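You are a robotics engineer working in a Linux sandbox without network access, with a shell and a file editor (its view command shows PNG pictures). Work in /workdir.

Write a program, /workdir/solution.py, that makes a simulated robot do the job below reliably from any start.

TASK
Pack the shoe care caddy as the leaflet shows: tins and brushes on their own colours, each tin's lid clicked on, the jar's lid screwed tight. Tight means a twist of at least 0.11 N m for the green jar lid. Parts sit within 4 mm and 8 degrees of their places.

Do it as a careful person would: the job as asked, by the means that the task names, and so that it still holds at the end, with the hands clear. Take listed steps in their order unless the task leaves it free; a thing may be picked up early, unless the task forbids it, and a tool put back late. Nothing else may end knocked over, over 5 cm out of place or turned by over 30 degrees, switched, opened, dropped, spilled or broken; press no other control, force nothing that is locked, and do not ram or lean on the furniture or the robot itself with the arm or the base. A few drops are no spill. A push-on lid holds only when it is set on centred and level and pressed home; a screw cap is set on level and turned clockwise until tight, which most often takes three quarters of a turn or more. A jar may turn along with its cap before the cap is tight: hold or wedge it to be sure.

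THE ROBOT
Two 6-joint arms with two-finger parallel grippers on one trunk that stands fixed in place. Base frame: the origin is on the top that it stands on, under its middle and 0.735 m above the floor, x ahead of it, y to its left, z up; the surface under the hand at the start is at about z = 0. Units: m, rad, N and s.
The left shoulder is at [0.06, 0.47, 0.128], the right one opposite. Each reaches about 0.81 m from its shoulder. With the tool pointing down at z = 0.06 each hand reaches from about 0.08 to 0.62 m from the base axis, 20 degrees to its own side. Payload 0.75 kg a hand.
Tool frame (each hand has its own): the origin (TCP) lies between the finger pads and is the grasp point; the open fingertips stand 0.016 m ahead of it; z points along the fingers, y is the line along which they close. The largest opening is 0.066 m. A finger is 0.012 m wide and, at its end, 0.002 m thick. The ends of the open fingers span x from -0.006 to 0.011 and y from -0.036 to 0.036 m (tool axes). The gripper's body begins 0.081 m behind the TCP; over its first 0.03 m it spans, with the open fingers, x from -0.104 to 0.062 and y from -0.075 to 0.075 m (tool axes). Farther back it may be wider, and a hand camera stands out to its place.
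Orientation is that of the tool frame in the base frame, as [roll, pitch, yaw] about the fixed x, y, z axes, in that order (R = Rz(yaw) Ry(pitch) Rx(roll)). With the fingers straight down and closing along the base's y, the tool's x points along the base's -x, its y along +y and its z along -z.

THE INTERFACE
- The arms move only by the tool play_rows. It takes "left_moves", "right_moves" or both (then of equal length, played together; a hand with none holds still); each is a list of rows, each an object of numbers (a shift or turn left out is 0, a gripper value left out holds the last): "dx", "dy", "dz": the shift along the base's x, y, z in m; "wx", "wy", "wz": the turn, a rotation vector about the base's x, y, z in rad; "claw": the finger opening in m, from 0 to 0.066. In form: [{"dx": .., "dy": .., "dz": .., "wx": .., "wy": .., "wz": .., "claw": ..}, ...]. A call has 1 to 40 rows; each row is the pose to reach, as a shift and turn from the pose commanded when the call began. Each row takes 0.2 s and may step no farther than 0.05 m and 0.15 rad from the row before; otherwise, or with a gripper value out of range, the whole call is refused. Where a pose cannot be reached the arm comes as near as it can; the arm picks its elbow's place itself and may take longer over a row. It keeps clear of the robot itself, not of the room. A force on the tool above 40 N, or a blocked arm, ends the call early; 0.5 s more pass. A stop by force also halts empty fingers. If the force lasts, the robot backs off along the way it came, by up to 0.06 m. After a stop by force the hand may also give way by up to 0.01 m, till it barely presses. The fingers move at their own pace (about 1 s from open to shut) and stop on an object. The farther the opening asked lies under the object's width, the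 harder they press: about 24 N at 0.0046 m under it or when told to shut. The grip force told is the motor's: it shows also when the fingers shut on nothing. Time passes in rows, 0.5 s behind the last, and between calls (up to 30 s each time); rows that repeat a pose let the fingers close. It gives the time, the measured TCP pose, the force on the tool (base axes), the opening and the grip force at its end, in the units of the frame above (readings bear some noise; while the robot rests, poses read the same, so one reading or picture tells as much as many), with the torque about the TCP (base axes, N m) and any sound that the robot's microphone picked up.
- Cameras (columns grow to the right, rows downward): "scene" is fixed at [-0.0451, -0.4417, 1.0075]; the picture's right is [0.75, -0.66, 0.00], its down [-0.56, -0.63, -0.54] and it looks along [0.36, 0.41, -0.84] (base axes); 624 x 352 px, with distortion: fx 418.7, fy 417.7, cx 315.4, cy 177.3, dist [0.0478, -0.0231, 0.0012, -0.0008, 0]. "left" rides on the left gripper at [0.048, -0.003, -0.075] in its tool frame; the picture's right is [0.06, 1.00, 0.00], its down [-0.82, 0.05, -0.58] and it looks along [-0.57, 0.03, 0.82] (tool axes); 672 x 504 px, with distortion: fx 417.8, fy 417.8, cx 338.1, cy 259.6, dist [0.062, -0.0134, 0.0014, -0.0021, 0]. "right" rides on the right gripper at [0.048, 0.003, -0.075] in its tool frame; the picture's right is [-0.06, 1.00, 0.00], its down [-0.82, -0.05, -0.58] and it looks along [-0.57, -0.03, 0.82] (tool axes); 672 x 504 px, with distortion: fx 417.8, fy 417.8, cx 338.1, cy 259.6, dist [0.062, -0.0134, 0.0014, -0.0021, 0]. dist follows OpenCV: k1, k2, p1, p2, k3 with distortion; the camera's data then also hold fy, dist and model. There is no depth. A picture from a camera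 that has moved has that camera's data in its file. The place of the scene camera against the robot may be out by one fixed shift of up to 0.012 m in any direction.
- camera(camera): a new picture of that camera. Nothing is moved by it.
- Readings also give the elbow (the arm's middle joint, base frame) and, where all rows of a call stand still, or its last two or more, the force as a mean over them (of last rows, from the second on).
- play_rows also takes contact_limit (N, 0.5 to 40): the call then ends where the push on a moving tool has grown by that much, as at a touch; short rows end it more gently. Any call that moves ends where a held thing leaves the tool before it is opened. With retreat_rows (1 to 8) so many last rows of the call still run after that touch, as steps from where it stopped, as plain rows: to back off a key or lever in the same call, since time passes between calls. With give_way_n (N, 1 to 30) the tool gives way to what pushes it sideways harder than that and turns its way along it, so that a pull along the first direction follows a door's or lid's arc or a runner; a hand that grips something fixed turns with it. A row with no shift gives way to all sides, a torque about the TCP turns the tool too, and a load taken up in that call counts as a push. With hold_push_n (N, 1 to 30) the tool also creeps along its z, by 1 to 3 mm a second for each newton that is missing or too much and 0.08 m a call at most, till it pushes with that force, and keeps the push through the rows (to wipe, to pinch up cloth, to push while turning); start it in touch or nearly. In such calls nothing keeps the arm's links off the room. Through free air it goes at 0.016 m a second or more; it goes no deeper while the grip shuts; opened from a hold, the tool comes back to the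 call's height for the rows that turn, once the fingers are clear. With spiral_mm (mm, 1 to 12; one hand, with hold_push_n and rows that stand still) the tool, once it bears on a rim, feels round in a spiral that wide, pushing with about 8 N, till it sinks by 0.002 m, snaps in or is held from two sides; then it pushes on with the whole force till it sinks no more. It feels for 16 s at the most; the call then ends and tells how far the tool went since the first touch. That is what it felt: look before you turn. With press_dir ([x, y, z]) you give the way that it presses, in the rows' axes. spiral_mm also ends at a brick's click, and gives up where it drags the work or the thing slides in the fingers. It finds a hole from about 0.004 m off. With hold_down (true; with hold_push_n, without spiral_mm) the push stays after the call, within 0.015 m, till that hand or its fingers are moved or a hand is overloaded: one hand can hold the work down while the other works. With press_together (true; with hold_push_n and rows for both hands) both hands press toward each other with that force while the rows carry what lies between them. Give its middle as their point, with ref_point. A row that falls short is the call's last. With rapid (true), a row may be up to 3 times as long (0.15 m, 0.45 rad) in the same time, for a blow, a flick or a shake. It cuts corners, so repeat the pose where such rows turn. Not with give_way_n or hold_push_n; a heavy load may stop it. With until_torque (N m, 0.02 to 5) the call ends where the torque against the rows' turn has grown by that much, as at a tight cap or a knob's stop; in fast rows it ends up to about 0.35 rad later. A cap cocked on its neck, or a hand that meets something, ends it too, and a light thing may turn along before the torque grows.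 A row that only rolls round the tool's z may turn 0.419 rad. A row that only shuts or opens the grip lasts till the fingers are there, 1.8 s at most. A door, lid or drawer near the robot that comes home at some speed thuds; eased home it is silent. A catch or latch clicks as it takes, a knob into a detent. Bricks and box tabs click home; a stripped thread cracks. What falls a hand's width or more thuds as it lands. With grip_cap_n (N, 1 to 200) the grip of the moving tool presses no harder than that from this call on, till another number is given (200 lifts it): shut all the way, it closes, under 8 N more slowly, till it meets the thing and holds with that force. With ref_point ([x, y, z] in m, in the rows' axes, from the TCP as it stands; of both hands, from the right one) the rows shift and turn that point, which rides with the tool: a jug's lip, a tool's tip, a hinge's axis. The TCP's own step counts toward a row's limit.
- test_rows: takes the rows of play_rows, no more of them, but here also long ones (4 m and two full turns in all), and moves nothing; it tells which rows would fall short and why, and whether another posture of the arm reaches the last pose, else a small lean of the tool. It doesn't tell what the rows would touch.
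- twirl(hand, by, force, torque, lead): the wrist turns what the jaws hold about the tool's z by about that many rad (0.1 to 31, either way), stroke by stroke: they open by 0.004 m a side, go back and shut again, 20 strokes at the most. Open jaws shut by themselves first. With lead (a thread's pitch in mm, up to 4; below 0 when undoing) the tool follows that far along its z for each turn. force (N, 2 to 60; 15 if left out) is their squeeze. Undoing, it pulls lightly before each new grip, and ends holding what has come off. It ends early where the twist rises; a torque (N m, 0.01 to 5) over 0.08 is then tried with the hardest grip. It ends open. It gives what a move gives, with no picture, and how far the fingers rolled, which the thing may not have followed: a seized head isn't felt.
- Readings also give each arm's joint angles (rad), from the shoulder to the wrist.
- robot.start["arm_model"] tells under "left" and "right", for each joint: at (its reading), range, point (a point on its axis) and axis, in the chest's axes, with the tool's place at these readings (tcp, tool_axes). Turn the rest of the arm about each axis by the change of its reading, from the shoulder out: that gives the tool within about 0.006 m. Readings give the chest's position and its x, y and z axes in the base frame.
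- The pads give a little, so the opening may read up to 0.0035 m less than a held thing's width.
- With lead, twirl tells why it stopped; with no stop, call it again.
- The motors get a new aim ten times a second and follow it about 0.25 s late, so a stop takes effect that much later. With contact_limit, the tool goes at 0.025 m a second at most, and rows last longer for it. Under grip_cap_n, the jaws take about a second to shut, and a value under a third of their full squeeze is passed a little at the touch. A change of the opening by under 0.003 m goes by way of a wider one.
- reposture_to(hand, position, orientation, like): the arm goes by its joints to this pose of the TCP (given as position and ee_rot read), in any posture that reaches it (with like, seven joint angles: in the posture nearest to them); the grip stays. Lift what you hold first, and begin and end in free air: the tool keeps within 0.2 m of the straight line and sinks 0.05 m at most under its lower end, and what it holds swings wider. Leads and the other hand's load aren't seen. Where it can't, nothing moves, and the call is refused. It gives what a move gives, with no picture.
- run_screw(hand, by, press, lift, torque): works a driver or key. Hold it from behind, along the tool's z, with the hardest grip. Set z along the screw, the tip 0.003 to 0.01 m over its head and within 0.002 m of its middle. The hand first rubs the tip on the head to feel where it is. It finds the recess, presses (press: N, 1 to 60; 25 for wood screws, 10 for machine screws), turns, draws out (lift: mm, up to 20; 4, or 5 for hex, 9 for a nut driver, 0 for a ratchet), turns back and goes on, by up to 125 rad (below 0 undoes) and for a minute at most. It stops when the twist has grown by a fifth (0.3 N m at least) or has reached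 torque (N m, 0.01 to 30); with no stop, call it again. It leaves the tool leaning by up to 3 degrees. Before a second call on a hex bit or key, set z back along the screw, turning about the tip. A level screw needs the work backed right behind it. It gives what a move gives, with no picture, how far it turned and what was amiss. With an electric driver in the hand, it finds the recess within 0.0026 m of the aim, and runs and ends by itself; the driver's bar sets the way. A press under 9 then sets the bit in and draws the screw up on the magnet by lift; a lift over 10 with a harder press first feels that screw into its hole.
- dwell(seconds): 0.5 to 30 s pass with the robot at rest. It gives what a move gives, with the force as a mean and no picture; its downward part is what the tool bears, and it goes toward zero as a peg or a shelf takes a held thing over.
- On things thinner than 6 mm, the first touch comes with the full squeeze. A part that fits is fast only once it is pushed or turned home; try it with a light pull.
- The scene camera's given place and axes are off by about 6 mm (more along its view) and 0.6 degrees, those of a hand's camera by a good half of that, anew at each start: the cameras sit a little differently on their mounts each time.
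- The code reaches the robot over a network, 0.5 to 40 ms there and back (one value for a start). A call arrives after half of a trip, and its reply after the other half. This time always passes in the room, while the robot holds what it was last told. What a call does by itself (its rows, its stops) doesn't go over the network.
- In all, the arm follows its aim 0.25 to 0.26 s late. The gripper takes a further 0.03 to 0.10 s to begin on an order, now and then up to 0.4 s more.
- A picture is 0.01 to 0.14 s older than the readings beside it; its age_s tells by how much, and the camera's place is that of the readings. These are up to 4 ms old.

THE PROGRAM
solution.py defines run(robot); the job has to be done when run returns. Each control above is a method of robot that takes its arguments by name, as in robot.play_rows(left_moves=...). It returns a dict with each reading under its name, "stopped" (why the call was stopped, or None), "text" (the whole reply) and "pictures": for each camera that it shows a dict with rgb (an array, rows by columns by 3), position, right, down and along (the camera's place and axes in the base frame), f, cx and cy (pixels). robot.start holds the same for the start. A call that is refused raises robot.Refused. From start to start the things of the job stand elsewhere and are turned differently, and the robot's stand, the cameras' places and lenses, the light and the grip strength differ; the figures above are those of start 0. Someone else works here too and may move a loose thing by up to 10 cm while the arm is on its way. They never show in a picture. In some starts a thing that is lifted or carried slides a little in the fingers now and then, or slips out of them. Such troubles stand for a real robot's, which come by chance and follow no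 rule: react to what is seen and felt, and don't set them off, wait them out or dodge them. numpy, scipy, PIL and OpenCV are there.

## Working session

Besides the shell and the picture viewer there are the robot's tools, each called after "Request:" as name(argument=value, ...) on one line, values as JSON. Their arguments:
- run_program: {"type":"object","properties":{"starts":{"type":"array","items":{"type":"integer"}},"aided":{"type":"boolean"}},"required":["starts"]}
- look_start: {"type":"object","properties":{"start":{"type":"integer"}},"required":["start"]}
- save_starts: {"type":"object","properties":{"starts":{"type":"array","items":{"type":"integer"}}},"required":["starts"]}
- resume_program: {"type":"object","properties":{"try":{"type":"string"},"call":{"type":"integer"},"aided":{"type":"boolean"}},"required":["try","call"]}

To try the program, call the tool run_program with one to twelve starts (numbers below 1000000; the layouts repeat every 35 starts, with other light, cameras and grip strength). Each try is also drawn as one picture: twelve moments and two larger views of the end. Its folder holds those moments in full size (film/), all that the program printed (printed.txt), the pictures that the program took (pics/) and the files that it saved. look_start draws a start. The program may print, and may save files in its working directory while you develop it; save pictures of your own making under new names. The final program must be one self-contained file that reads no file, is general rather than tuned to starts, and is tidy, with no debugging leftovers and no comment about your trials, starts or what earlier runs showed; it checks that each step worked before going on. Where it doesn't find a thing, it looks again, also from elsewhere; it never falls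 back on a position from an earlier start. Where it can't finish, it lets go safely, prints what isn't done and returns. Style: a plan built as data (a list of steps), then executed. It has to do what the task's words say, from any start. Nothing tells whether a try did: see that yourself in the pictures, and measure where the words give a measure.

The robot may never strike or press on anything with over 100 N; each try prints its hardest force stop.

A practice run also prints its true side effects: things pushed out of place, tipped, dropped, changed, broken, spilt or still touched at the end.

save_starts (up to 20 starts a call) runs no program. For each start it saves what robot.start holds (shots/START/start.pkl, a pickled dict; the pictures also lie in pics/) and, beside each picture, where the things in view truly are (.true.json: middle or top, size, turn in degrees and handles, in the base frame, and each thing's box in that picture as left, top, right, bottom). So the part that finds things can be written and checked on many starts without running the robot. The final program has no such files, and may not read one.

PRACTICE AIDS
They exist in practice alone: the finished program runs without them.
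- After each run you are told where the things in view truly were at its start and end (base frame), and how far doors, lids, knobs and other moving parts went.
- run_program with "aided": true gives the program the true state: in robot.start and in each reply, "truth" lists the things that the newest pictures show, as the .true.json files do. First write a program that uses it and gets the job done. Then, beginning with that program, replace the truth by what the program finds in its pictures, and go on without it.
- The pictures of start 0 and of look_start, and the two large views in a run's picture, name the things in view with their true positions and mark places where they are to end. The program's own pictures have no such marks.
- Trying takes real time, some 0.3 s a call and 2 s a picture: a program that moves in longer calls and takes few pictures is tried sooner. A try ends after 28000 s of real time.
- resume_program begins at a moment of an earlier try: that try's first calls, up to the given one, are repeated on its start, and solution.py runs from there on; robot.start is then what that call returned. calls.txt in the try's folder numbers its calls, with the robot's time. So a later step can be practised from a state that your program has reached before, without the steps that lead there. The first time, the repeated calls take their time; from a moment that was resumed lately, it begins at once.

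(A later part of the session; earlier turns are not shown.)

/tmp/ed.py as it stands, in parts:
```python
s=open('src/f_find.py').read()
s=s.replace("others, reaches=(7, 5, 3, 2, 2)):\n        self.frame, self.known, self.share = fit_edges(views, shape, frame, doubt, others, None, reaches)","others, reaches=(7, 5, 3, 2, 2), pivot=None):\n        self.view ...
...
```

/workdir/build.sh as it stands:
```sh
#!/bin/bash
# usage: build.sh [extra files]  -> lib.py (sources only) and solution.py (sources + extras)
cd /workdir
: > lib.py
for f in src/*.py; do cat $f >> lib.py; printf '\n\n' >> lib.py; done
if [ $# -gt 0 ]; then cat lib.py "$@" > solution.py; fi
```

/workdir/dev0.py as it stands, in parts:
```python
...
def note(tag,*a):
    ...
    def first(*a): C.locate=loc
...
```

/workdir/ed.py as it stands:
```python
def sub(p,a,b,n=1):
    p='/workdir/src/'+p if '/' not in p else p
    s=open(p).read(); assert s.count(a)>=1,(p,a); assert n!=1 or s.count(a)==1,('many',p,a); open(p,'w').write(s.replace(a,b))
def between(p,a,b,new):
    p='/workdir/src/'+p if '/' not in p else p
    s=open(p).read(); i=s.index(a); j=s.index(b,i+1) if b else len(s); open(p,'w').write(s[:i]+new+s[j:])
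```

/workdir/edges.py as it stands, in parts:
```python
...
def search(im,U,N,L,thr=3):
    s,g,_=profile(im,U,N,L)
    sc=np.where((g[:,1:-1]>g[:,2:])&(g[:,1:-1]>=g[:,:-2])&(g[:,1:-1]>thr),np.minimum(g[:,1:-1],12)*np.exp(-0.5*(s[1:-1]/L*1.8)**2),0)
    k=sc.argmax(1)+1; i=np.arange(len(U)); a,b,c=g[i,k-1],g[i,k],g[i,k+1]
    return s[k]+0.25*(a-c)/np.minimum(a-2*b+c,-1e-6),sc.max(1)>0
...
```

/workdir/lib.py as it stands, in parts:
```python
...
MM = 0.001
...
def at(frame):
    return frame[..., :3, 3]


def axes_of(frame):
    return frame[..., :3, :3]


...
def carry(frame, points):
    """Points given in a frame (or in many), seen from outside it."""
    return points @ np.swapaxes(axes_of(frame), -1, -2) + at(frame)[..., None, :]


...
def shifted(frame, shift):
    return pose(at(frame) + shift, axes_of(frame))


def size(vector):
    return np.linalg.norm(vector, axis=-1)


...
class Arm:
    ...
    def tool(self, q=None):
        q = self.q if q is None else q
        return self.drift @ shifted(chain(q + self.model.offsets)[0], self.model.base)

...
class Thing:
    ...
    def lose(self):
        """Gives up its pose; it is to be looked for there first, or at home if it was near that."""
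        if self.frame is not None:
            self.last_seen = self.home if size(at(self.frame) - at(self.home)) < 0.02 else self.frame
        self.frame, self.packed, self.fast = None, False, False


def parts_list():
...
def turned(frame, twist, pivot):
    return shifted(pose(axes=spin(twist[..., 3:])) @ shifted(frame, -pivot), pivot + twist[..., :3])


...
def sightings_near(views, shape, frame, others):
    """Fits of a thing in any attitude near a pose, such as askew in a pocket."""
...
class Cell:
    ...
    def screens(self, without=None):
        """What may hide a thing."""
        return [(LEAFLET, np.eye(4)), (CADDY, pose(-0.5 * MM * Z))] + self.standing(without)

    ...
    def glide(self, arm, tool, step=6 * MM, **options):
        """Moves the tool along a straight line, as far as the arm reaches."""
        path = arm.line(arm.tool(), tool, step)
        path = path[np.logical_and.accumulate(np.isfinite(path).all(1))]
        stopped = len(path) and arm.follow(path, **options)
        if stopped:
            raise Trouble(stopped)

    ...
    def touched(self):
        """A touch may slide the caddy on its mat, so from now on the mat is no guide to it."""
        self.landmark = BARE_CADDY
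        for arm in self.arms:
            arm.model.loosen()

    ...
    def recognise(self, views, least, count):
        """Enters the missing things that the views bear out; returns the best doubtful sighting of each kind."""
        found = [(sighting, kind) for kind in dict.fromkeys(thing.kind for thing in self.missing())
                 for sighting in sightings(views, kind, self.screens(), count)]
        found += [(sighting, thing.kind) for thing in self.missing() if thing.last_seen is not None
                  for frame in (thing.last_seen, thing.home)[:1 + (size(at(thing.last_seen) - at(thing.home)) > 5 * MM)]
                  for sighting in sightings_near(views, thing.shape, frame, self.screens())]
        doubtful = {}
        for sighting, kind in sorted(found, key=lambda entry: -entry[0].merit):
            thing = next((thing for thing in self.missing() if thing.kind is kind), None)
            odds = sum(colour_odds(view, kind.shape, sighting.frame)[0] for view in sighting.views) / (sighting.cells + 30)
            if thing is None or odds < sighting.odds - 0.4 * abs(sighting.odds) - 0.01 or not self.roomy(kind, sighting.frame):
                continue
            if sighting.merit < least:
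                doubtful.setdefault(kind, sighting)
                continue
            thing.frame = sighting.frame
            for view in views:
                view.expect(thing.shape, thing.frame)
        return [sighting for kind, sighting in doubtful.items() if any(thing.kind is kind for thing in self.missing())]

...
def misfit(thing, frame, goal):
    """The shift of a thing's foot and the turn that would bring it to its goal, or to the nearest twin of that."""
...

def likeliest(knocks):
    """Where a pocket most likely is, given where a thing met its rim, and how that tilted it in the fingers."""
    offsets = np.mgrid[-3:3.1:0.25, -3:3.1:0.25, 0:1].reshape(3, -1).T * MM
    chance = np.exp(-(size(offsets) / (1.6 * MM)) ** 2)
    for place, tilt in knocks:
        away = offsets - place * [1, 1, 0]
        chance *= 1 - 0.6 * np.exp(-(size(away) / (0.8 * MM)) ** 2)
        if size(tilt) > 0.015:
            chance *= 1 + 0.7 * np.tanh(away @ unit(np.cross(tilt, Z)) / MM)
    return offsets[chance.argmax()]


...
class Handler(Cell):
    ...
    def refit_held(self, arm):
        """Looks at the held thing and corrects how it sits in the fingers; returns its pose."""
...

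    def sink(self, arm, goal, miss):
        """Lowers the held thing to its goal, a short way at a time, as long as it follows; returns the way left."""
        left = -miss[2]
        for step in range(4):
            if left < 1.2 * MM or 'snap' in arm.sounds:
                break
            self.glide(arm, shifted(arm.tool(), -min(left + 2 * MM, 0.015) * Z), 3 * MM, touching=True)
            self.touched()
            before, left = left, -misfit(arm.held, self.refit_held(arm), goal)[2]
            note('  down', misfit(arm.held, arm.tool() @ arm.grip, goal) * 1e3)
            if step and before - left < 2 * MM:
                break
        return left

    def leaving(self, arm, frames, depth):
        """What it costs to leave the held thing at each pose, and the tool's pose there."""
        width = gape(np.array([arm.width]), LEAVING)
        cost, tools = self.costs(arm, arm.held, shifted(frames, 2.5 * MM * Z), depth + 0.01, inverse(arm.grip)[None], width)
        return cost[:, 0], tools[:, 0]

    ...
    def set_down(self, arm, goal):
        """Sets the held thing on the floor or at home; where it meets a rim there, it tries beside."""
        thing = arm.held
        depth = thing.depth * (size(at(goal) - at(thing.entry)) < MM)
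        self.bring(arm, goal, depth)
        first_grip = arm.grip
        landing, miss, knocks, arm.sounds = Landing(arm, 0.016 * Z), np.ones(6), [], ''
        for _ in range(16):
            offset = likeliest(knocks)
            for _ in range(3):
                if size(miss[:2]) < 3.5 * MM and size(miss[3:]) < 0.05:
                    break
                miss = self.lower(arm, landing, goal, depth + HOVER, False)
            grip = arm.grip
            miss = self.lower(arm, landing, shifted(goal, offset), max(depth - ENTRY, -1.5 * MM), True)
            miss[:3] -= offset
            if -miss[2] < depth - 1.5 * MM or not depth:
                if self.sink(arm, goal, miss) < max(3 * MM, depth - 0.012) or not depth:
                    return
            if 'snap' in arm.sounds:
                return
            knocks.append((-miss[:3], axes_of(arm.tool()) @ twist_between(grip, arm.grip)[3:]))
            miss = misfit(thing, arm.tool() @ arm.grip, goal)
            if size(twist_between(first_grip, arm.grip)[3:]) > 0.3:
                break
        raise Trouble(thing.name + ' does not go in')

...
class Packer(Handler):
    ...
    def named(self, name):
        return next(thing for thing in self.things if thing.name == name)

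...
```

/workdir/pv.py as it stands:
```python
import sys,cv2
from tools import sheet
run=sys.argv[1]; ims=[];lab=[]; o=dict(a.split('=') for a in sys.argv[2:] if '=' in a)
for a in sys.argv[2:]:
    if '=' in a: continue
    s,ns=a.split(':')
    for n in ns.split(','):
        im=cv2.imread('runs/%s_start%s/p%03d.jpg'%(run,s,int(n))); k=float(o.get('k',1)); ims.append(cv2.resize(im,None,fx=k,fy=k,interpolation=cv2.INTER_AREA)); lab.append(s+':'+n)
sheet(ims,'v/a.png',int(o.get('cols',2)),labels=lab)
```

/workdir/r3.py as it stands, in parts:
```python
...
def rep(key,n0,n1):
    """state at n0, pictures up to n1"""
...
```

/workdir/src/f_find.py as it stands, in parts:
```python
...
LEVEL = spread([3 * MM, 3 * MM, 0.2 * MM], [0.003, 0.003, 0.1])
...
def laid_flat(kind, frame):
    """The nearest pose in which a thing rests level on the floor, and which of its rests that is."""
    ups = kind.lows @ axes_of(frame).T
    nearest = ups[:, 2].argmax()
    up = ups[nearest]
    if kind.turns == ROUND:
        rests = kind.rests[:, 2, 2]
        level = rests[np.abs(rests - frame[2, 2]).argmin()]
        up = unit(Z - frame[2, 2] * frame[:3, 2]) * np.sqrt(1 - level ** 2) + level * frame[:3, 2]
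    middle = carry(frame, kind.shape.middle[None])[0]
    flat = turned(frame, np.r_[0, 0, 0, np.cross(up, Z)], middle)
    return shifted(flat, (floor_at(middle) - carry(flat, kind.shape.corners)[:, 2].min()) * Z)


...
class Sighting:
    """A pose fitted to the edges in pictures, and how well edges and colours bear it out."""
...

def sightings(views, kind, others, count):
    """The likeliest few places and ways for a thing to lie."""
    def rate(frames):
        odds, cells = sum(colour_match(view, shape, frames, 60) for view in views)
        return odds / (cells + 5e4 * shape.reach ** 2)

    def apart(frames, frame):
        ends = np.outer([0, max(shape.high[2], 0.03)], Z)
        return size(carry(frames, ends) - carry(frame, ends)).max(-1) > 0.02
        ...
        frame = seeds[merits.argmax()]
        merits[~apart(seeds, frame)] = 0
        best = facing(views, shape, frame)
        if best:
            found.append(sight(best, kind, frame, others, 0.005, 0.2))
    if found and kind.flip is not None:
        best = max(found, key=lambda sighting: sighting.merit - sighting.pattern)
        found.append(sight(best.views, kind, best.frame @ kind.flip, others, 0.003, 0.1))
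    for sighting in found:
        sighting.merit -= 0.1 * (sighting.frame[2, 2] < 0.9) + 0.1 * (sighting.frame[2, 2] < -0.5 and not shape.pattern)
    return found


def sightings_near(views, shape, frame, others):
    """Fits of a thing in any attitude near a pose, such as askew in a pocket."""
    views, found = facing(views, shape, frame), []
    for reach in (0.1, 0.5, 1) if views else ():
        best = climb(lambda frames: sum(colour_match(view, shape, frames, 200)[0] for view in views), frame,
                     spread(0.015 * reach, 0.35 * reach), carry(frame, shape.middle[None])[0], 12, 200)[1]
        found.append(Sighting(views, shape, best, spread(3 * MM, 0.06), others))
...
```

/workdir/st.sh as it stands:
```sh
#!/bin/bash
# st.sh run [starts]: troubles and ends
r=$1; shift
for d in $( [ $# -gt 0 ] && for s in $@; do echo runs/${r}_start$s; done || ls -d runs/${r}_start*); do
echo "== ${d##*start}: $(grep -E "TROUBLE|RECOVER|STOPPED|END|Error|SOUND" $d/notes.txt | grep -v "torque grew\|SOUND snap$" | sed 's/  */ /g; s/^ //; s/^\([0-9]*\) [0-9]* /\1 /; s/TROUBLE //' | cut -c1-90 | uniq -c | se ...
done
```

```bash
cd /workdir && grep -n "STEP\|TROUBLE" runs/031_start117/notes.txt | head -30; awk '/STEP place black brush/{f=1} /STEP place beige brush/{f=0} f' runs/031_start117/notes.txt | sed 's/  */ /g' | cut -c1-170 | head -60; cat r3.py
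```

```text
18:  52   140 STEP place first dauber
45:  89   250 STEP place second dauber
72: 128   343 STEP place horn
102: 165   407 STEP place eraser
129: 198   483 STEP place stick
144: 218   529 STEP place black brush
193: 401  1006 STEP place beige brush
206: 419  1046 STEP place red tin
221: 439  1092 STEP place blue tin
234: 458  1138 STEP place yellow tin
247: 476  1179 STEP place red lid
260: 492  1217 STEP place blue lid
273: 508  1252 STEP place yellow lid
284: 525  1295 STEP click yellow lid
289: 531  1311 STEP place jar
316: 564  1383 STEP place jar lid
329: 583  1429 STEP screw jar lid
 218 529 STEP place black brush
 218 529 LEG black brush right 2.35 from [ -67.3 -455.8 6.7] z [ 1.9 10.5 -99.4] to [-225. 0. 0.]
 220 537 refit p66 black brush cad 0.99 sh 1.00 od 2.66 move [-1.5 0.5 -1.3 2.7 7. 0.2] 
 222 544 at grip [-0.1 0.5 -0.2 -1.5 2. -2.8]
 223 545 closed 39.30 40.00 21.00
 226 557 held p67 black brush cad 0.00 sh 1.00 od 2.42 move [ 0.3 -0.3 0.2 -0.3 8.5 4.6] 
 228 560 held p68 black brush cad 0.00 sh 1.00 od 2.33 move [-0. -0. 0. -1.3 1.1 0.3] 
 228 560 lower 6.00 miss [ 0.5 0.7 -6. 1.3 -1.3 -0.6] arm [-0.5 -0.7 -0.1]
 230 564 held p69 black brush cad 0.00 sh 1.00 od 2.41 move [-0.2 0.1 -0. 2.2 4.4 0.7] 
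 230 564 lower -1.50 miss [-0.4 -0.5 -1.1 -6.4 -1.2 -1.7] arm [0.4 0.5 0. ]
 233 568 refit p70 black brush cad 0.00 sh 1.00 od 2.50 move [-0.3 0.3 -1.1 -6. -0.7 -1. ] 
 233 568 LEG black brush left 0.85 from [-224.9 0.8 -0. ] z [ -0.1 0. -100. ] to home
 236 580 refit p71 black brush cad 0.97 sh 0.99 od 2.16 move [ 0.3 -0.7 -0. -0.1 -0.3 -6. ] 
 238 586 at grip [ 0.6 0.4 -0.5 -5. 0.9 -3.3]
 239 588 closed 39.30 40.00 21.00
 242 595 held p72 black brush cad 0.89 sh 0.84 od 1.49 move [ 0.1 -1. 0.7 32.7 -6.3 -1.5] 
 244 599 held p73 black brush cad 0.90 sh 0.86 od 1.02 move [ 0. -0. -0.1 -1.8 0.2 0.2] 
 244 599 lower 15.00 miss [ 0.6 -0.7 -15. -1.1 -1.3 1.3] arm [-0.6 0.8 0. ]
 246 603 held p74 black brush cad 0.88 sh 0.88 od 0.79 move [-0.1 1.5 0.1 80.9 4.4 16.1] 
 246 603 lower 4.00 miss [ -0.7 -1.1 -5.3 -76.5 0.5 -12.1] arm [0.7 1.1 0. ]
 248 605 held p75 black brush cad 0.89 sh 0.94 od 0.76 move [-0.5 0.5 0.3 37.6 19.7 2.1] 
 248 605 down [ -1. -0.9 -2.9 -106.8 -10.3 -11.6]
 250 607 held p76 black brush cad 0.88 sh 0.90 od 0.74 move [-0.2 0.7 0.7 6.5 6.7 -7.2] 
 250 607 down [ -1.9 -0.9 -2.3 -105.5 -11.1 -6.6]
 253 612 refit p77 black brush cad 0.95 sh 0.94 od 0.49 move [ 1.4 2.7 -1.1 -23.4 35.8 8.2] 
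 371 938 LEG black brush left 11.16 from [11.2 82. 27.5] z [ -0.6 -82.6 -56.4] to home
 373 951 refit p78 black brush cad 0.92 sh 0.57 od 1.41 move [ -0.5 -2.5 -0.2 -18.5 -14.6 -6.4] 
 376 961 at grip [ 0.1 -0.5 1.4 0.8 -5.1 -3. ]
 377 963 closed 39.30 40.00 21.20
 380 969 held p79 black brush cad 0.95 sh 0.63 od 1.24 move [-0.4 2.5 1.2 7.3 1.9 1.6] 
 382 973 held p80 black brush cad 0.90 sh 0.57 od 1.39 move [ 0.6 1.4 -3.8 76.1 -0.3 11.6] 
 382 973 lower 15.00 miss [ 0.3 -2.7 -10.1 -77.5 -2.4 -12.6] arm [-0.9 1.3 -1.1]
 384 977 held p81 black brush cad 0.87 sh 0.60 od 0.83 move [ -0.5 -0.9 3.5 -67.2 0.1 -10.6] 
 384 977 lower 15.00 miss [ -0.8 1.8 -20.1 72.4 4.1 8.6] arm [ 1.3 -0.9 1.5]
 386 981 held p82 black brush cad 0.90 sh 0.57 od 1.04 move [-0.1 -0. 0.2 -4.3 1.8 -1.9] 
 386 981 lower 15.00 miss [ -0.5 0.3 -15.6 4.4 -2.2 -0.4] arm [ 0.6 -0.2 0.4]
 388 985 held p83 black brush cad 0.92 sh 0.62 od 1.00 move [ -0.2 -1.4 1.1 -22.1 -0.1 -6.9] 
 388 985 lower 4.00 miss [ 0.1 2.3 -5.4 26.4 -0.6 7.8] arm [-0.1 -2.3 0. ]
 390 988 held p84 black brush cad 0.79 sh 0.72 od 0.97 move [ -0.1 -0.4 0.9 -13.2 -2.7 -0.4] 
 390 988 down [-1.1 3.2 -6.1 53.1 15.4 7.1]
 392 991 held p85 black brush cad 0.71 sh 0.68 od 0.94 move [-0. 0.1 0.6 -2.7 -4.8 -2. ] 
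 392 991 down [-2.6 3.1 -7.5 75.5 37.1 7.4]
 394 994 held p86 black brush cad 0.92 sh 0.46 od 1.49 move [ 0.3 1.8 -2.7 41.7 2.8 6.9] 
 394 994 lower 15.00 miss [ -0. -2.3 -12.5 -42.7 -3.3 -5.6] arm [-0.3 0.5 0.2]
 396 998 held p87 black brush cad 0.90 sh 0.66 od 1.10 move [ 0.3 0.1 -2.9 58. -2.3 5.2] 
 396 998 lower 4.00 miss [ 0.2 0.4 -2. -54.6 3.2 -6.1] arm [-0.2 -0.4 0. ]
 398 1001 held p88 black brush cad 0.83 sh 0.79 od 0.87 move [ -0.3 -1.2 1.3 -25.2 1.1 -6.5] 
 398 1001 down [ 0.1 -0. 0.3 -27.1 4.4 -5.1]
 401 1006 refit p89 black brush cad 0.92 sh 0.80 od 1.04 move [ 0.6 -0.3 -2.5 -30.6 143.4 4.7] 
from rp import *
import stt
def rep(key,n0,n1):
    """state at n0, pictures up to n1"""
    C=stt.state(key,n0); R=Replay.__new__(Replay); R.run,R.st=key.split(':'); R.dir='/workdir/runs/%s_start%s/'%(R.run,R.st); R.log=loadall(R.dir+'log.pkl')
    R.start=pickle.load(open('/workdir/shots/35/start.pkl','rb'))
    fs=sorted((f for f in glob.glob(R.dir+'pics/*.png') if '/000_' not in f),key=lambda f:int(f.split('/')[-1].split('_')[0])); pics=dict(zip([i for i,x in enumerate(R.log) if x[0]=='camera'],fs))
    def camera(camera):
        f=pics[R.i][:-4]; p=json.load(open(f+'.json')); p=dict(R.start['pictures'][camera],**{k:p[k] for k in ('f','fy','cx','cy','dist') if k in p}); p['rgb']=cv2.imread(f+'.png')[...,::-1].copy(); return {'pictures':{camera:p}}
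    R.camera=camera; by={A.side:A for A in C.arms}
    for A in C.arms: A.robot=R
    def go(a,b):
        out=[]
        for R.i in range(C.n,b):
            name,kw,r=R.log[R.i]
            if name!='camera':
                for A in C.arms: A.reply=r
            elif R.i>=a: V=C.look(by[kw['camera']]); V.call=R.i+1; out.append(V)
        return out
    return C,go
def show(vs,shape,F,out=300,cols=6):
    sheet([zoom(V,shape,F,out,margin=30) for V in vs],'v/a.png',cols,labels=[V.call for V in vs])
if __name__=='__main__':
  for key,n0,a,b,name,c in (('029:38',140,160,273,'red lid',(.09-.358,.164-.042,.005)),('029:53',135,150,255,'beige brush',(.296-.308,-.512+.008,.017)),('029:38',710,710,820,'jar',(.264,.348,.025)),('029:53',705,720,846,'red lid',(.07-.308,.109+.008,.005))):
    C,go=rep(key,n0,b); th=C.named(name); print(key,name,'last',th.last_seen is not None and at(th.last_seen)*1e3, th.frame is not None); th.frame=None; vs=go(a,b)
    F=pose(np.array(c)-th.shape.middle); fv=facing(vs,th.shape,F); print('  views',len(vs),'facing',[V.call for V in fv])
    for g in sightings(vs,th.kind,C.screens(),6): print('   ',carry(g.frame,th.shape.middle[None])[0]*1e3,'up %.2f sh %.2f od %.1f merit %.2f'%(g.frame[2,2],g.share,g.odds,g.merit))
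    if fv: show(fv,th.shape,F); import os; os.rename('v/a.png','v/a%s%d.png'%(key[-2:],n0))
```

```bash
cd /workdir && python3 pv.py 031 117:73,74,76,77,83,89 cols=3
```

```text
(no output)
```

View /workdir/v/a.png

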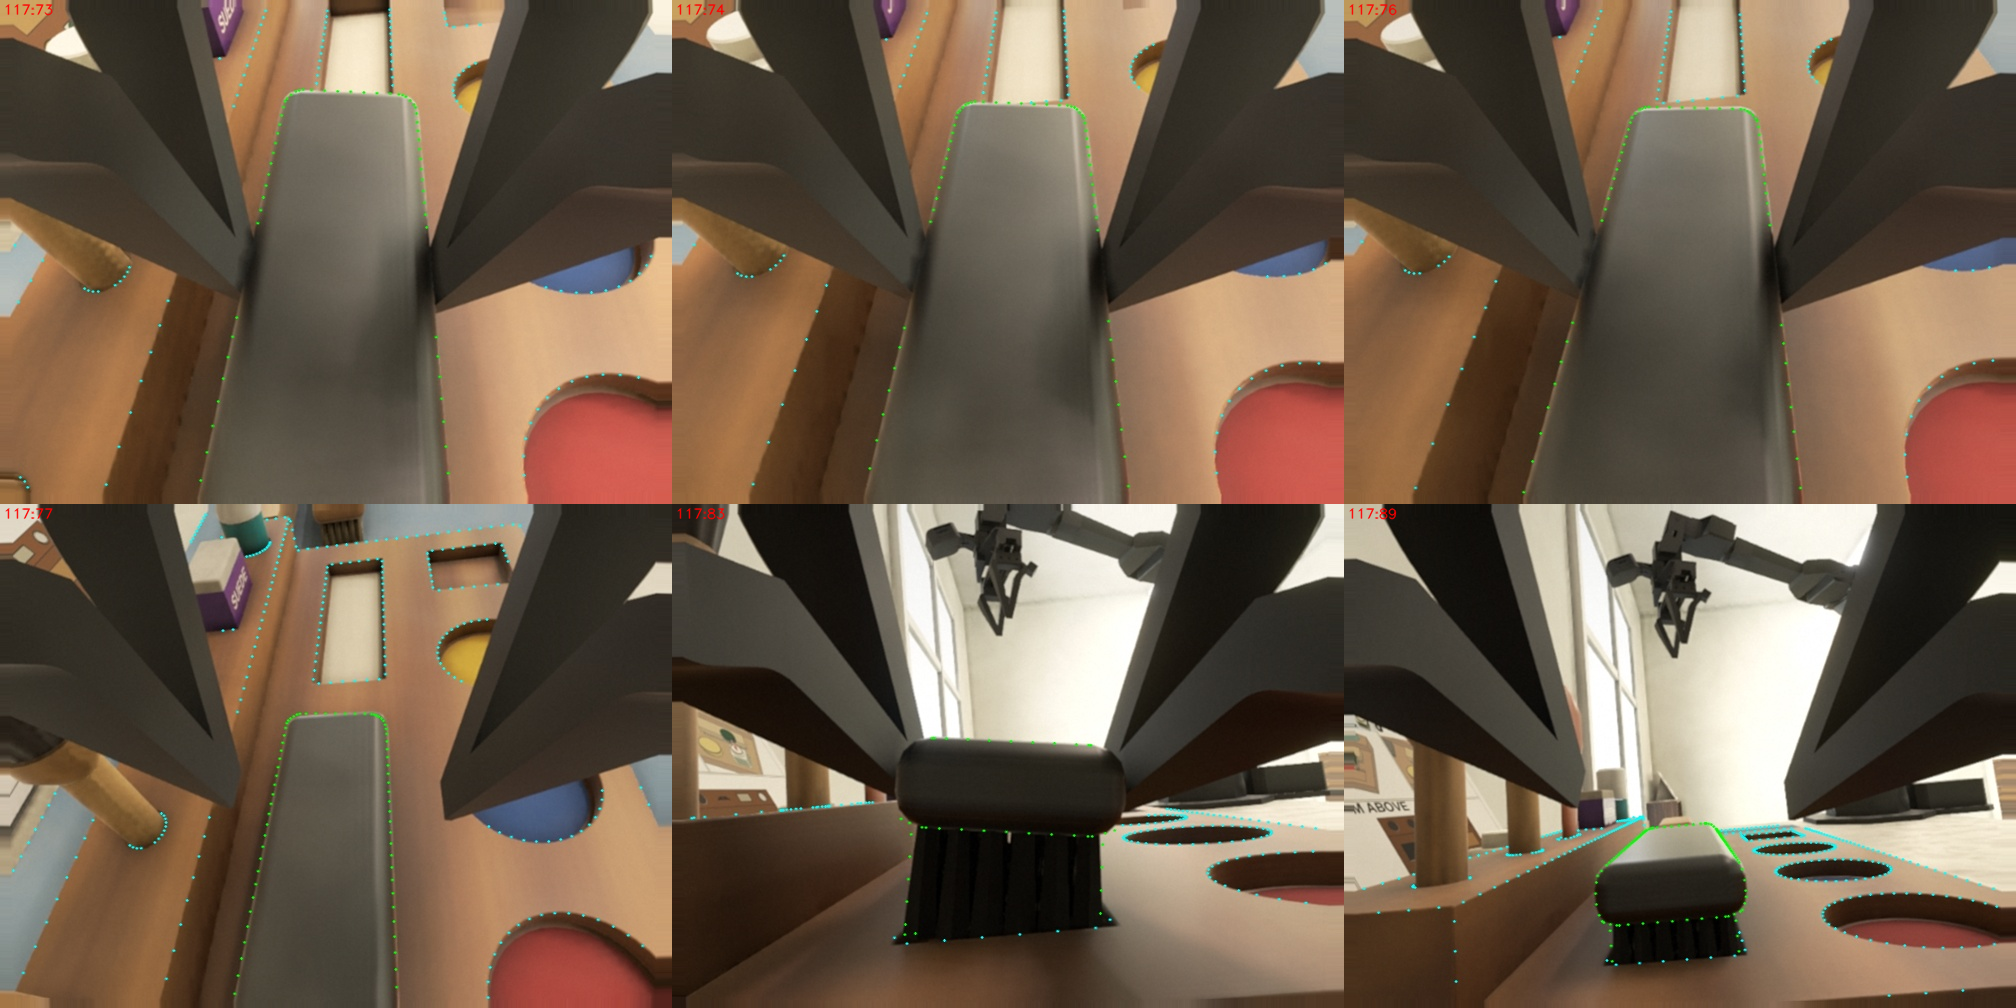

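```bash
cd /workdir && cat > e1.py <<'EOF'
from ed import *
sub('h_pack.py','''def likeliest(knocks):''','''def proud(thing, miss):
    """How far a thing still stands out of its pocket: at its middle or, if it is clearly tilted, at its foot's raised end."""
    foot = thing.shape.corners[thing.shape.corners[:, 2] < 2 * MM] @ axes_of(thing.home).T
    return max(np.cross(foot, miss[3:])[:, 2].max() - 2 * MM, 0) - miss[2]


def likeliest(knocks):''')
between('h_pack.py','    def sink(self','    def leaving(','''    def sink(self, arm, goal, miss):
        """Lowers the held thing to its goal, a short way at a time, as long as it follows; returns what is left amiss."""
        for step in range(4):
            left = -miss[2]
            if left < 1.2 * MM or 'snap' in arm.sounds:
                break
            self.glide(arm, shifted(arm.tool(), -min(left + 2 * MM, 0.015) * Z), 3 * MM, touching=True)
            self.touched()
            miss = misfit(arm.held, self.refit_held(arm), goal)
            note('  down', miss * 1e3)
            if step and left + miss[2] < 2 * MM:
                break
        return miss

''')
sub('h_pack.py','''                if self.sink(arm, goal, miss) < max(3 * MM, depth - 0.012) or not depth:
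''','''                if proud(thing, self.sink(arm, goal, miss)) < max(3 * MM, depth - 0.012) or not depth:
''')
sub('d_models.py','''        """Gives up its pose; it is to be looked for there first, or at home if it was near that."""
        if self.frame is not None:
            self.last_seen = self.home if size(at(self.frame) - at(self.home)) < 0.02 else self.frame
''','''        """Gives up its pose; it is to be looked for there first."""
        if self.frame is not None:
            self.last_seen = self.frame
''')
sub('g_cell.py','''                  for frame in (thing.last_seen, thing.home)[:1 + (size(at(thing.last_seen) - at(thing.home)) > 5 * MM)]
                  for sighting in sightings_near(views, thing.shape, frame, self.screens())]
''','''                  for frame in (thing.last_seen, thing.home)
                  for sighting in sightings_near(views, thing.shape, frame, self.screens())]
''')
EOF
python3 e1.py && ./build.sh && cat > /tmp/pr.py <<'EOF'
# would the new acceptance have changed earlier insertions?
import re,glob,sys; sys.path.insert(0,'/workdir')
from lib import *
T={t.name:t for t in parts_list()}
for f in sorted(glob.glob('/workdir/runs/03[01]_start*/notes.txt')):
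    name=None; last=None
    for l in open(f):
        m=re.search(r'LEG (.*?) (left|right) .* to (home|\[)',l)
        if m: name=m.group(1) if m.group(3)=='home' else None; last=None
        m=re.search(r'(down|miss) \[([^\]]*)\]',l)
        if m and name: last=np.array(m.group(2).split(),float)/1e3
        if ' refit ' in l and last is not None and name:
            t=T[name]; p=proud(t,last)
            if p+last[2]>0.2*MM: print(f.split('/')[-2],name,(last*1e3).round(1),'proud %.1f'%(p*1e3),'lim %.1f'%(1e3*max(3*MM,t.depth-0.012)),'REJECT' if p>max(3*MM,t.depth-0.012) else '')
            last=None
EOF
python3 /tmp/pr.py; ./st.sh 031 118 121
```

```text
030_start103 yellow tin [ -0.5  -1.1  -0.8 -23.4  87.7   0. ] proud 1.1 lim 3.0 
030_start107 yellow lid [ 0.3 -1.3 -1.4 77.1 95.8  0. ] proud 2.7 lim 3.0 
030_start109 blue lid [ 1.000e-01  3.000e-01 -1.100e+00 -7.180e+01  1.199e+02  0.000e+00] proud 2.8 lim 3.0 
031_start117 black brush [  -1.9   -0.9   -2.3 -105.5  -11.1   -6.6] proud 6.3 lim 3.0 REJECT
031_start121 yellow lid [ -0.1   2.1  -2.3 -27.   79.    0. ] proud 2.5 lim 3.0 
031_start122 yellow lid [ -0.5   0.2  -0.8 -44.4 105.    0. ] proud 1.8 lim 3.0 
031_start122 jar lid [ -2.1   2.4   1.1 126.8 102.6   0. ] proud 0.2 lim 3.0 
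== 118: 461 blue lid is not where it was;668 END cpu 126.04; 
== 121: 424 beige brush is not in the fingers;691 END cpu 169.13; 
```

```bash
cd /workdir && cat f12.py par.sh stt.py; head -20 runs/031_start118/notes.txt | cut -c1-120; grep -n "STEP" runs/031_start118/notes.txt | sed 's/  */ /g' | tr '\n' ';'
```

```text
from data import *
import time
for s in map(int,sys.argv[1:]):
    C=load(s); t0=time.time(); txt=''
    for A in C.arms:
        own=[V for V in C.views if V.side==A.side]; A.gain=matched_gain(own)
        for V in own:
            V.read_colours(A.gain)
            V.furnish(C.furniture(),True)
    for least,count in((1.05,3),(.9,4),(.75,6)): d=C.recognise(C.views,least,count)
    for th in C.things:
        if th.frame is None: continue
        m=carry(th.frame,th.shape.middle[None])[0]; t=min([t for t in C.truth if t['name']==TN[th.name]],key=lambda t:size(m-t['c'])); e=size(m-t['c'])*1e3; tl=np.arccos(th.frame[2,2].clip(-1,1))/DEG
        if e>2.5 or abs(tl-t['tilt'])>4: txt+=' | %s e%.0f tilt %.0f/%d'%(th.name,e,tl,t['tilt'])
    print(s,'time %.0f'%(time.time()-t0),'missing',[t.name for t in C.missing()],['%.2f'%g.merit for g in d],txt,flush=True)
#!/bin/bash
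export OMP_NUM_THREADS=1 OPENBLAS_NUM_THREADS=1
python3 $1 0 1 2 3 5 6 > /tmp/a.txt 2>&1 & python3 $1 8 9 12 21 27 29 >/tmp/b.txt 2>&1; wait; cat /tmp/a.txt /tmp/b.txt
from vw import *
import lib,re,time
lib.note=lambda *a:None
S0=pickle.load(open('/workdir/shots/35/start.pkl','rb'))
def setq(A,q):
    z=np.zeros(7); z[REAL_JOINTS]=q*A.mirror; A.reply=dict(A.reply,**{A.side+'_joint angles':z})
def state(key,n):
    class R: start=S0
    d='/workdir/runs/%s_start%s/'%tuple(key.split(':')); ns=sorted(int(re.findall(r'state(\d+)',f)[0]) for f in glob.glob(d+'state*.pkl')); n=max(k for k in ns if k<=n)
    C=Packer(R()); S=pickle.load(open(d+'state%d.pkl'%n,'rb')); C.n=n
    for t,v in zip(C.things,S['things']): t.frame,t.last_seen,t.packed,t.fast=v
    for a,v in zip(C.arms,S['arms']): a.model.__dict__.update(v.pop('model')); a.__dict__.update(v); a.drift=np.eye(4); setq(a,a.rest)
    return C
def truth_frame(C,th,centre,axes,off):
    return pose(np.array(centre)-off-axes@th.shape.middle,axes)
def explain(C,th):
    k=th.kind; print(th.name,at(th.frame)*1e3,'x',th.frame[:3,0]*100,'z',th.frame[:3,2]*100)
    def takes(): return [C.costs(A,th,th.frame[None],LIFT,k.grips,gape(k.widths,TAKING))[0][0] for A in C.arms]
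    t=takes(); print('  takes',[(np.isfinite(c).sum(),round(c.min(),1)) for c in t]); p=C.first_leg(th); print('  leg',p and (p[0].side,p[1],p[3] is None,round(p[4],1)))
    fr=[(o,o.frame) for o in C.things if o is not th]
    for o,f in fr: o.frame=None
    t=takes(); p=C.first_leg(th); print('  alone',[(np.isfinite(c).sum(),round(c.min(),1)) for c in t],p and (p[0].side,p[1],p[3] is None,round(p[4],1)))
    for o,f in fr: o.frame=f
 158   452 found; cpu 50.21
 158   452    block [  92.6 -285.3    8.3] 
 158   452    first dauber [ 208.7 -240.5   -0.2] 
 158   452    second dauber [  21.6 -475.     0.3] 
 158   452    horn [  94.8 -339.8   12.7] 
 158   452    eraser [-125.1 -396.     8.1] 
 158   452    stick [ -79.3 -438.6    8. ] 
 158   452    black brush [-165.8 -293.4    5.6] 
 158   452    beige brush [ 154.2 -294.6    7.9] 
 158   452    jar None 
 158   452    jar lid [-39.4 194.2   7.8] 
 158   452    red tin [ 89.  408.9   8.1] 
 158   452    red lid [ -3.1 438.5   8. ] 
 158   452    blue tin [ 26.7 320.5   7.9] 
 158   452    blue lid [-152.5  189.2    7.6] 
 158   452    yellow tin [-166.5  271.9    4.5] 
 158   452    yellow lid [-102.4  393.6    8.2] 
 158   452 STEP place first dauber
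 158   452 LEG first dauber right 2.67 from [ 208.7 -240.5   -0.2] z [ -8.5  70.1 -70.8] to [-255.  120.    0.]
 160   467     refit p1 first dauber cad 1.00 sh 0.76 od 2.42 move [-1.1 -0.2  0.1  4.2  2.4  0.1] 
18: 158 452 STEP place first dauber;47: 197 549 STEP place second dauber;76: 238 646 STEP place horn;103: 272 706 STEP place eraser;122: 298 768 STEP place stick;143: 323 821 STEP place black brush;170: 360 903 STEP place beige brush;187: 383 952 STEP place red tin;200: 401 991 STEP place blue tin;215: 420 1030 STEP place yellow tin;228: 437 1069 STEP place red lid;239: 452 1106 STEP click red lid;244: 458 1121 STEP place blue lid;248: 461 1130 STEP place blue lid;261: 481 1185 STEP place yellow lid;274: 498 1228 STEP click yellow lid;279: 507 1260 STEP place jar;294: 578 1446 STEP place jar lid;307: 595 1481 STEP screw jar lid;
```

```bash
cd /workdir && ls -t /tmp/*.py *.py | head -6; cat $(ls -t /tmp/*.py *.py | grep -v "pr.py\|e1.py\|lib.py\|solution.py" | head -1)
```

```text
/tmp/pr.py
lib.py
e1.py
t7.py
solution.py
k2.py
from r3 import *
C,go=rep('031:118',481,557); th=C.named('jar'); th.frame=None; vs=go(500,557)
c=np.array((.257,.292,.0245)); F=pose(c-th.shape.middle); 
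for n in (8,14,20,len(vs)):
  print(n,[V.call for V in facing(vs[:n],th.shape,F)])
  for g in sorted(sightings(vs[:n],th.kind,C.screens(),6),key=lambda g:-g.merit)[:2]: print('   ',carry(g.frame,th.shape.middle[None])[0]*1e3,'up %.2f sh %.2f od %.1f pat %.1f merit %.2f'%(g.frame[2,2],g.share,g.odds,g.pattern,g.merit),C.roomy(th.kind,g.frame))
fv=facing(vs,th.shape,F); show(fv,th.shape,max((sight(fv,th.kind,F@pose(axes=about(Z,a)),C.screens(),0.005,0.2) for a in (0,.4,.8,1.2)),key=lambda g:g.merit).frame)
```

View /workdir/v/a.png

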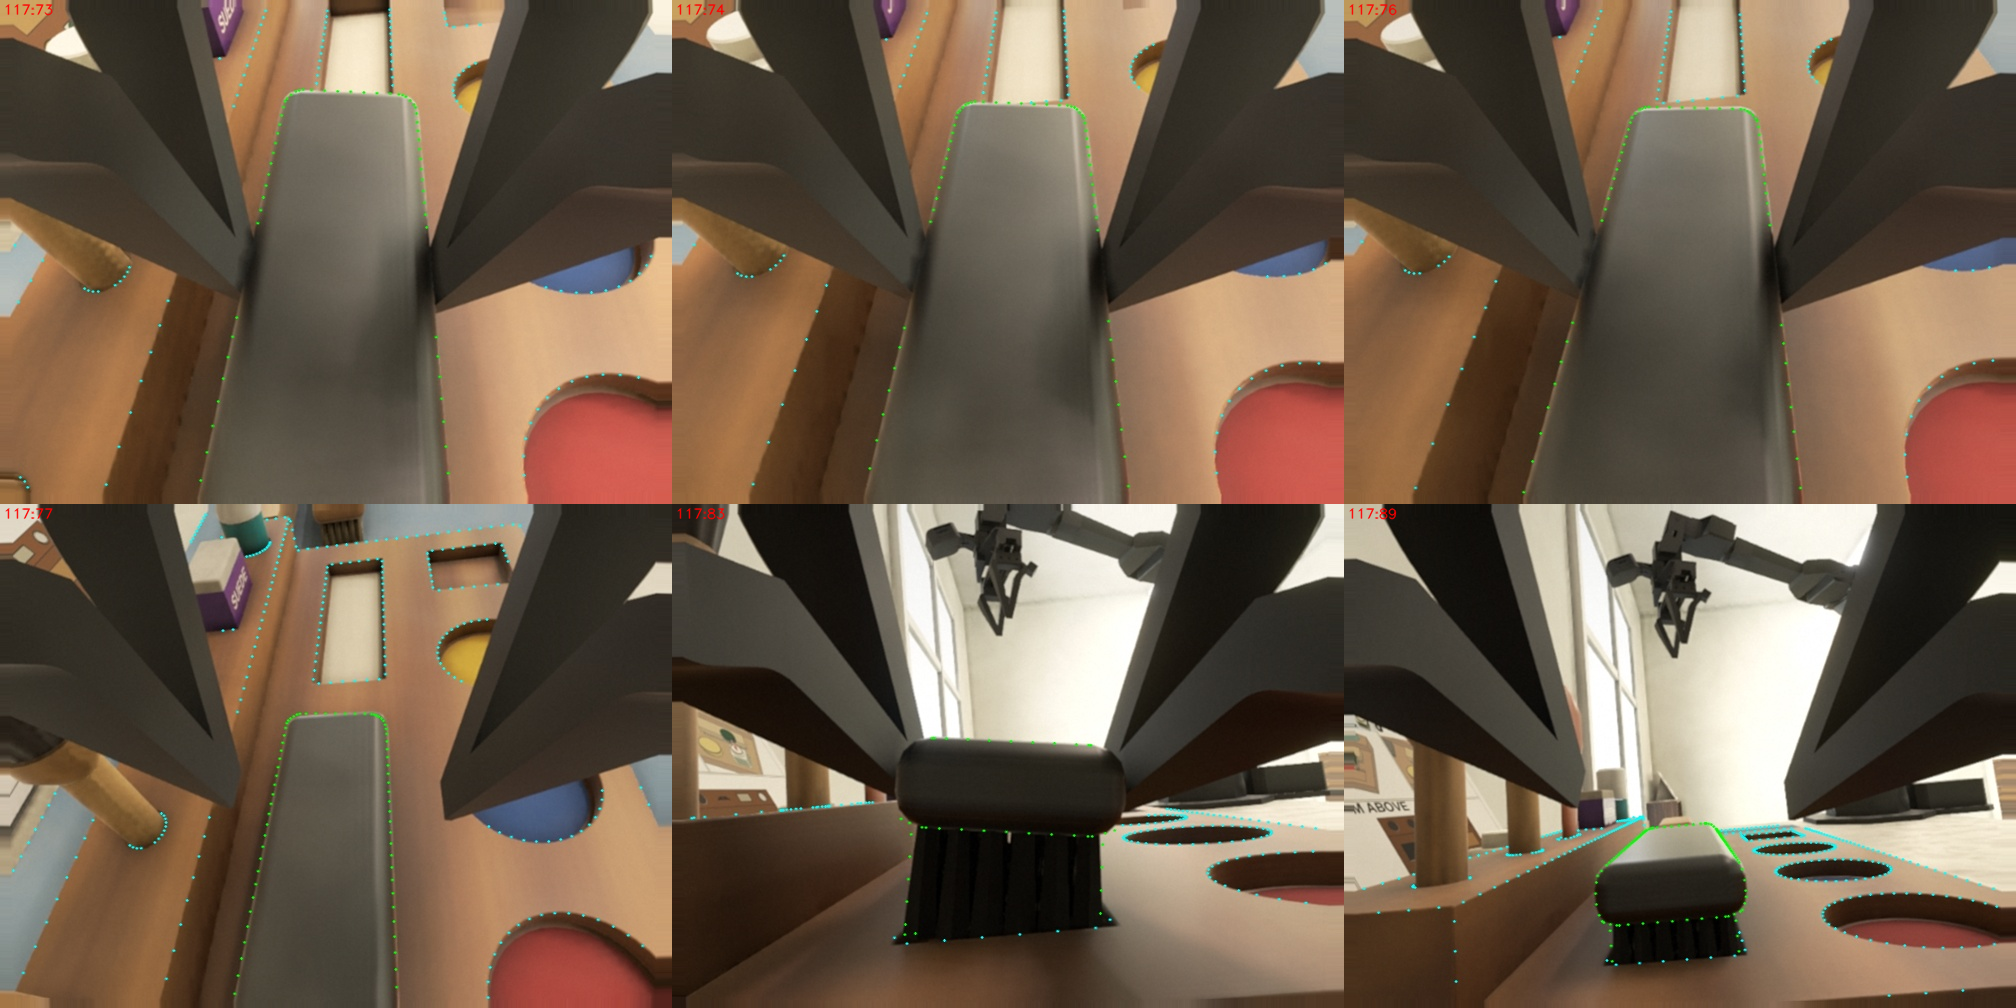

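```bash
cd /workdir && OMP_NUM_THREADS=1 python3 t7.py
```

```text
8 [525]
    [256.5 298.9  24.6] up 1.00 sh 0.68 od 0.5 pat 0.0 merit 0.78 True
    [255.5 295.5  20.6] up 0.93 sh 0.64 od 0.3 pat 0.0 merit 0.60 True
14 [531, 527, 525]
    [256.7 291.4  24.6] up 1.00 sh 0.85 od 0.3 pat 0.0 merit 0.92 True
    [253.1 295.8  24.5] up -1.00 sh 0.49 od 0.1 pat 0.0 merit 0.30 True
20 [531, 527, 525]
    [257.8 287.2  24.5] up 1.00 sh 0.55 od 0.1 pat 0.0 merit 0.56 True
    [252.5 295.7  24.4] up -1.00 sh 0.47 od 0.1 pat 0.0 merit 0.28 True
23 [531, 527, 525]
    [256.7 291.4  24.6] up 1.00 sh 0.85 od 0.3 pat 0.0 merit 0.91 True
    [254.3 291.5  24.5] up -1.00 sh 0.63 od 0.3 pat 0.0 merit 0.49 True
```

View /workdir/v/a.png

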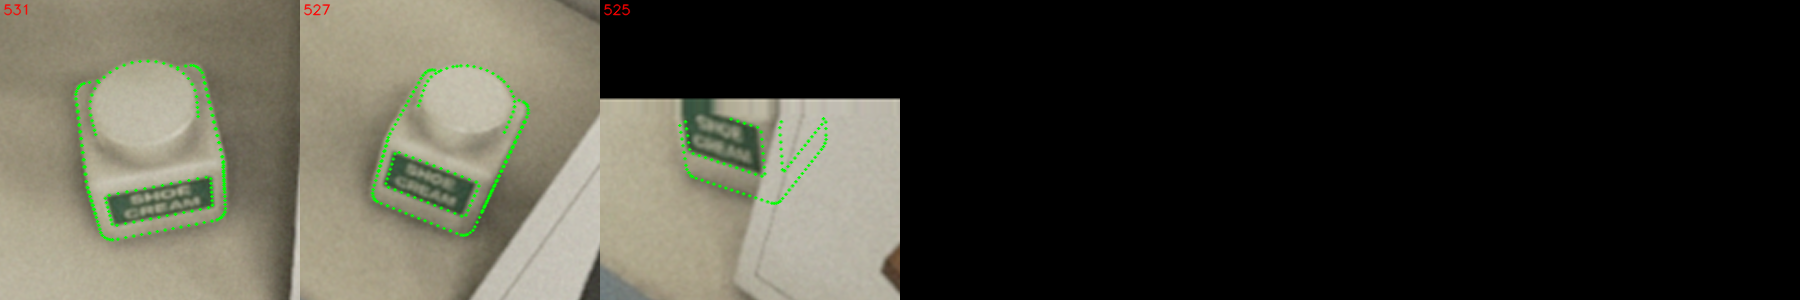

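```bash
cd /workdir && cat > e1.py <<'EOF'
from ed import *
sub('f_find.py','''    for sighting in found:
        sighting.merit -= 0.1 * (sighting.frame[2, 2] < 0.9) + 0.1 * (sighting.frame[2, 2] < -0.5 and not shape.pattern)
    return found
''','''    for sighting in found:
        sighting.merit -= oddness(shape, sighting.frame)
    for twist in dice.normal(size=(10, 6)) * [0.005, 0.005, 0, 0, 0, 0.15] if found else ():
        best = max(found, key=lambda sighting: sighting.merit)
        if 0.3 < best.share < 0.8:
            frame = turned(laid_flat(kind, best.frame), twist, carry(best.frame, shape.middle[None])[0])
            again = Sighting(best.views, shape, frame, LEVEL, others)
            again.merit -= oddness(shape, frame)
            found += [again] * (again.merit > best.merit)
    return found
''')
sub('f_find.py','''def sightings(views, kind, others, count):''','''def oddness(shape, frame):
    """What speaks against an attitude: things mostly stand upright, and seldom on their heads."""
    return 0.1 * (frame[2, 2] < 0.9) + 0.1 * (frame[2, 2] < -0.5 and not shape.pattern)


def sightings(views, kind, others, count):''')
sub('f_find.py','"""The nearest pose in which a thing rests level on the floor, and which of its rests that is."""','"""The nearest pose in which a thing rests level on the floor."""')
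sub('f_find.py','''    nearest = ups[:, 2].argmax()
    up = ups[nearest]
''','''    up = ups[ups[:, 2].argmax()]
''')
EOF
python3 e1.py && sed -i 's/found += \[again\] \* (again.merit > best.merit)/if again.merit > best.merit:\n                found.append(again)/' src/f_find.py && ./build.sh && cat > t7.py <<'EOF'
from r3 import *
C,go=rep('031:118',481,557); th=C.named('jar'); th.frame=None; vs=go(500,557)
for n in range(8,len(vs)+1,2):
  g=max(sightings(vs[:n],th.kind,C.screens(),4),key=lambda g:g.merit); print(n,carry(g.frame,th.shape.middle[None])[0]*1e3,'up %.2f sh %.2f od %.1f pat %.1f merit %.2f'%(g.frame[2,2],g.share,g.odds,g.pattern,g.merit))
EOF
OMP_NUM_THREADS=1 python3 t7.py; ./par.sh f12.py
```

```text
8 [256.3 322.3  22. ] up -0.00 sh 0.57 od 0.8 pat 0.0 merit 0.64
10 [256.3 292.4  24.5] up 1.00 sh 0.84 od 0.5 pat 0.0 merit 0.94
12 [256.7 291.4  24.6] up 1.00 sh 0.86 od 0.3 pat 0.0 merit 0.92
14 [256.7 291.4  24.6] up 1.00 sh 0.86 od 0.3 pat 0.0 merit 0.92
16 [256.8 291.5  24.5] up 1.00 sh 0.85 od 0.3 pat 0.0 merit 0.92
18 [256.6 291.5  24.6] up 1.00 sh 0.85 od 0.3 pat 0.0 merit 0.92
20 [256.7 291.4  24.6] up 1.00 sh 0.86 od 0.3 pat 0.0 merit 0.92
22 [256.7 291.5  24.5] up 1.00 sh 0.85 od 0.3 pat 0.0 merit 0.91
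0 time 22 missing [] [] 
1 time 32 missing [] [] 
2 time 25 missing [] []  | yellow lid e7 tilt 0/15
3 time 40 missing [] []  | yellow lid e6 tilt 0/15
5 time 31 missing [] []  | black brush e16 tilt 0/0
6 time 27 missing [] [] 
8 time 27 missing [] []  | blue tin e3 tilt 0/0
9 time 24 missing [] [] 
12 time 21 missing [] []  | red tin e3 tilt 0/0
21 time 21 missing [] [] 
27 time 23 missing [] [] 
29 time 21 missing [] []  | red lid e1 tilt 8/13 | blue lid e5 tilt 0/12
```

```bash
cd /workdir && ls bak/c11b | head -3; cp lib.py /tmp/lib_new.py; : > lib.py; for f in bak/c11b/*.py; do cat $f >> lib.py; printf '\n\n' >> lib.py; done; ./par.sh f12.py; ./build.sh
```

```text
a_math.py
b_arm.py
c00_paints.py
Traceback (most recent call last):
  File "/workdir/f12.py", line 1, in <module>
    from data import *
  File "/workdir/data.py", line 2, in <module>
    import lib
  File "/workdir/lib.py", line 884, in <module>
    DICE=np.random.default_rng(); _travel=Cell.travel
                                          ^^^^
NameError: name 'Cell' is not defined. Did you mean: 'shell'?
Traceback (most recent call last):
  File "/workdir/f12.py", line 1, in <module>
    from data import *
  File "/workdir/data.py", line 2, in <module>
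    import lib
  File "/workdir/lib.py", line 884, in <module>
    DICE=np.random.default_rng(); _travel=Cell.travel
                                          ^^^^
NameError: name 'Cell' is not defined. Did you mean: 'shell'?
```

```bash
cd /workdir && : > lib.py; for f in $(ls src); do cat bak/c11b/$f >> lib.py; printf '\n\n' >> lib.py; done; ./par.sh f12.py; ./build.sh
```

```text
0 time 23 missing [] [] 
1 time 31 missing [] [] 
2 time 23 missing [] []  | yellow lid e6 tilt 3/15
3 time 39 missing [] []  | yellow lid e4 tilt 5/15
5 time 29 missing [] []  | black brush e23 tilt 0/0
6 time 26 missing [] [] 
8 time 27 missing [] []  | blue tin e3 tilt 0/0
9 time 26 missing [] [] 
12 time 21 missing [] []  | red tin e3 tilt 0/0
21 time 21 missing [] [] 
27 time 25 missing [] [] 
29 time 22 missing [] []  | red lid e1 tilt 8/13 | blue lid e5 tilt 0/12
```

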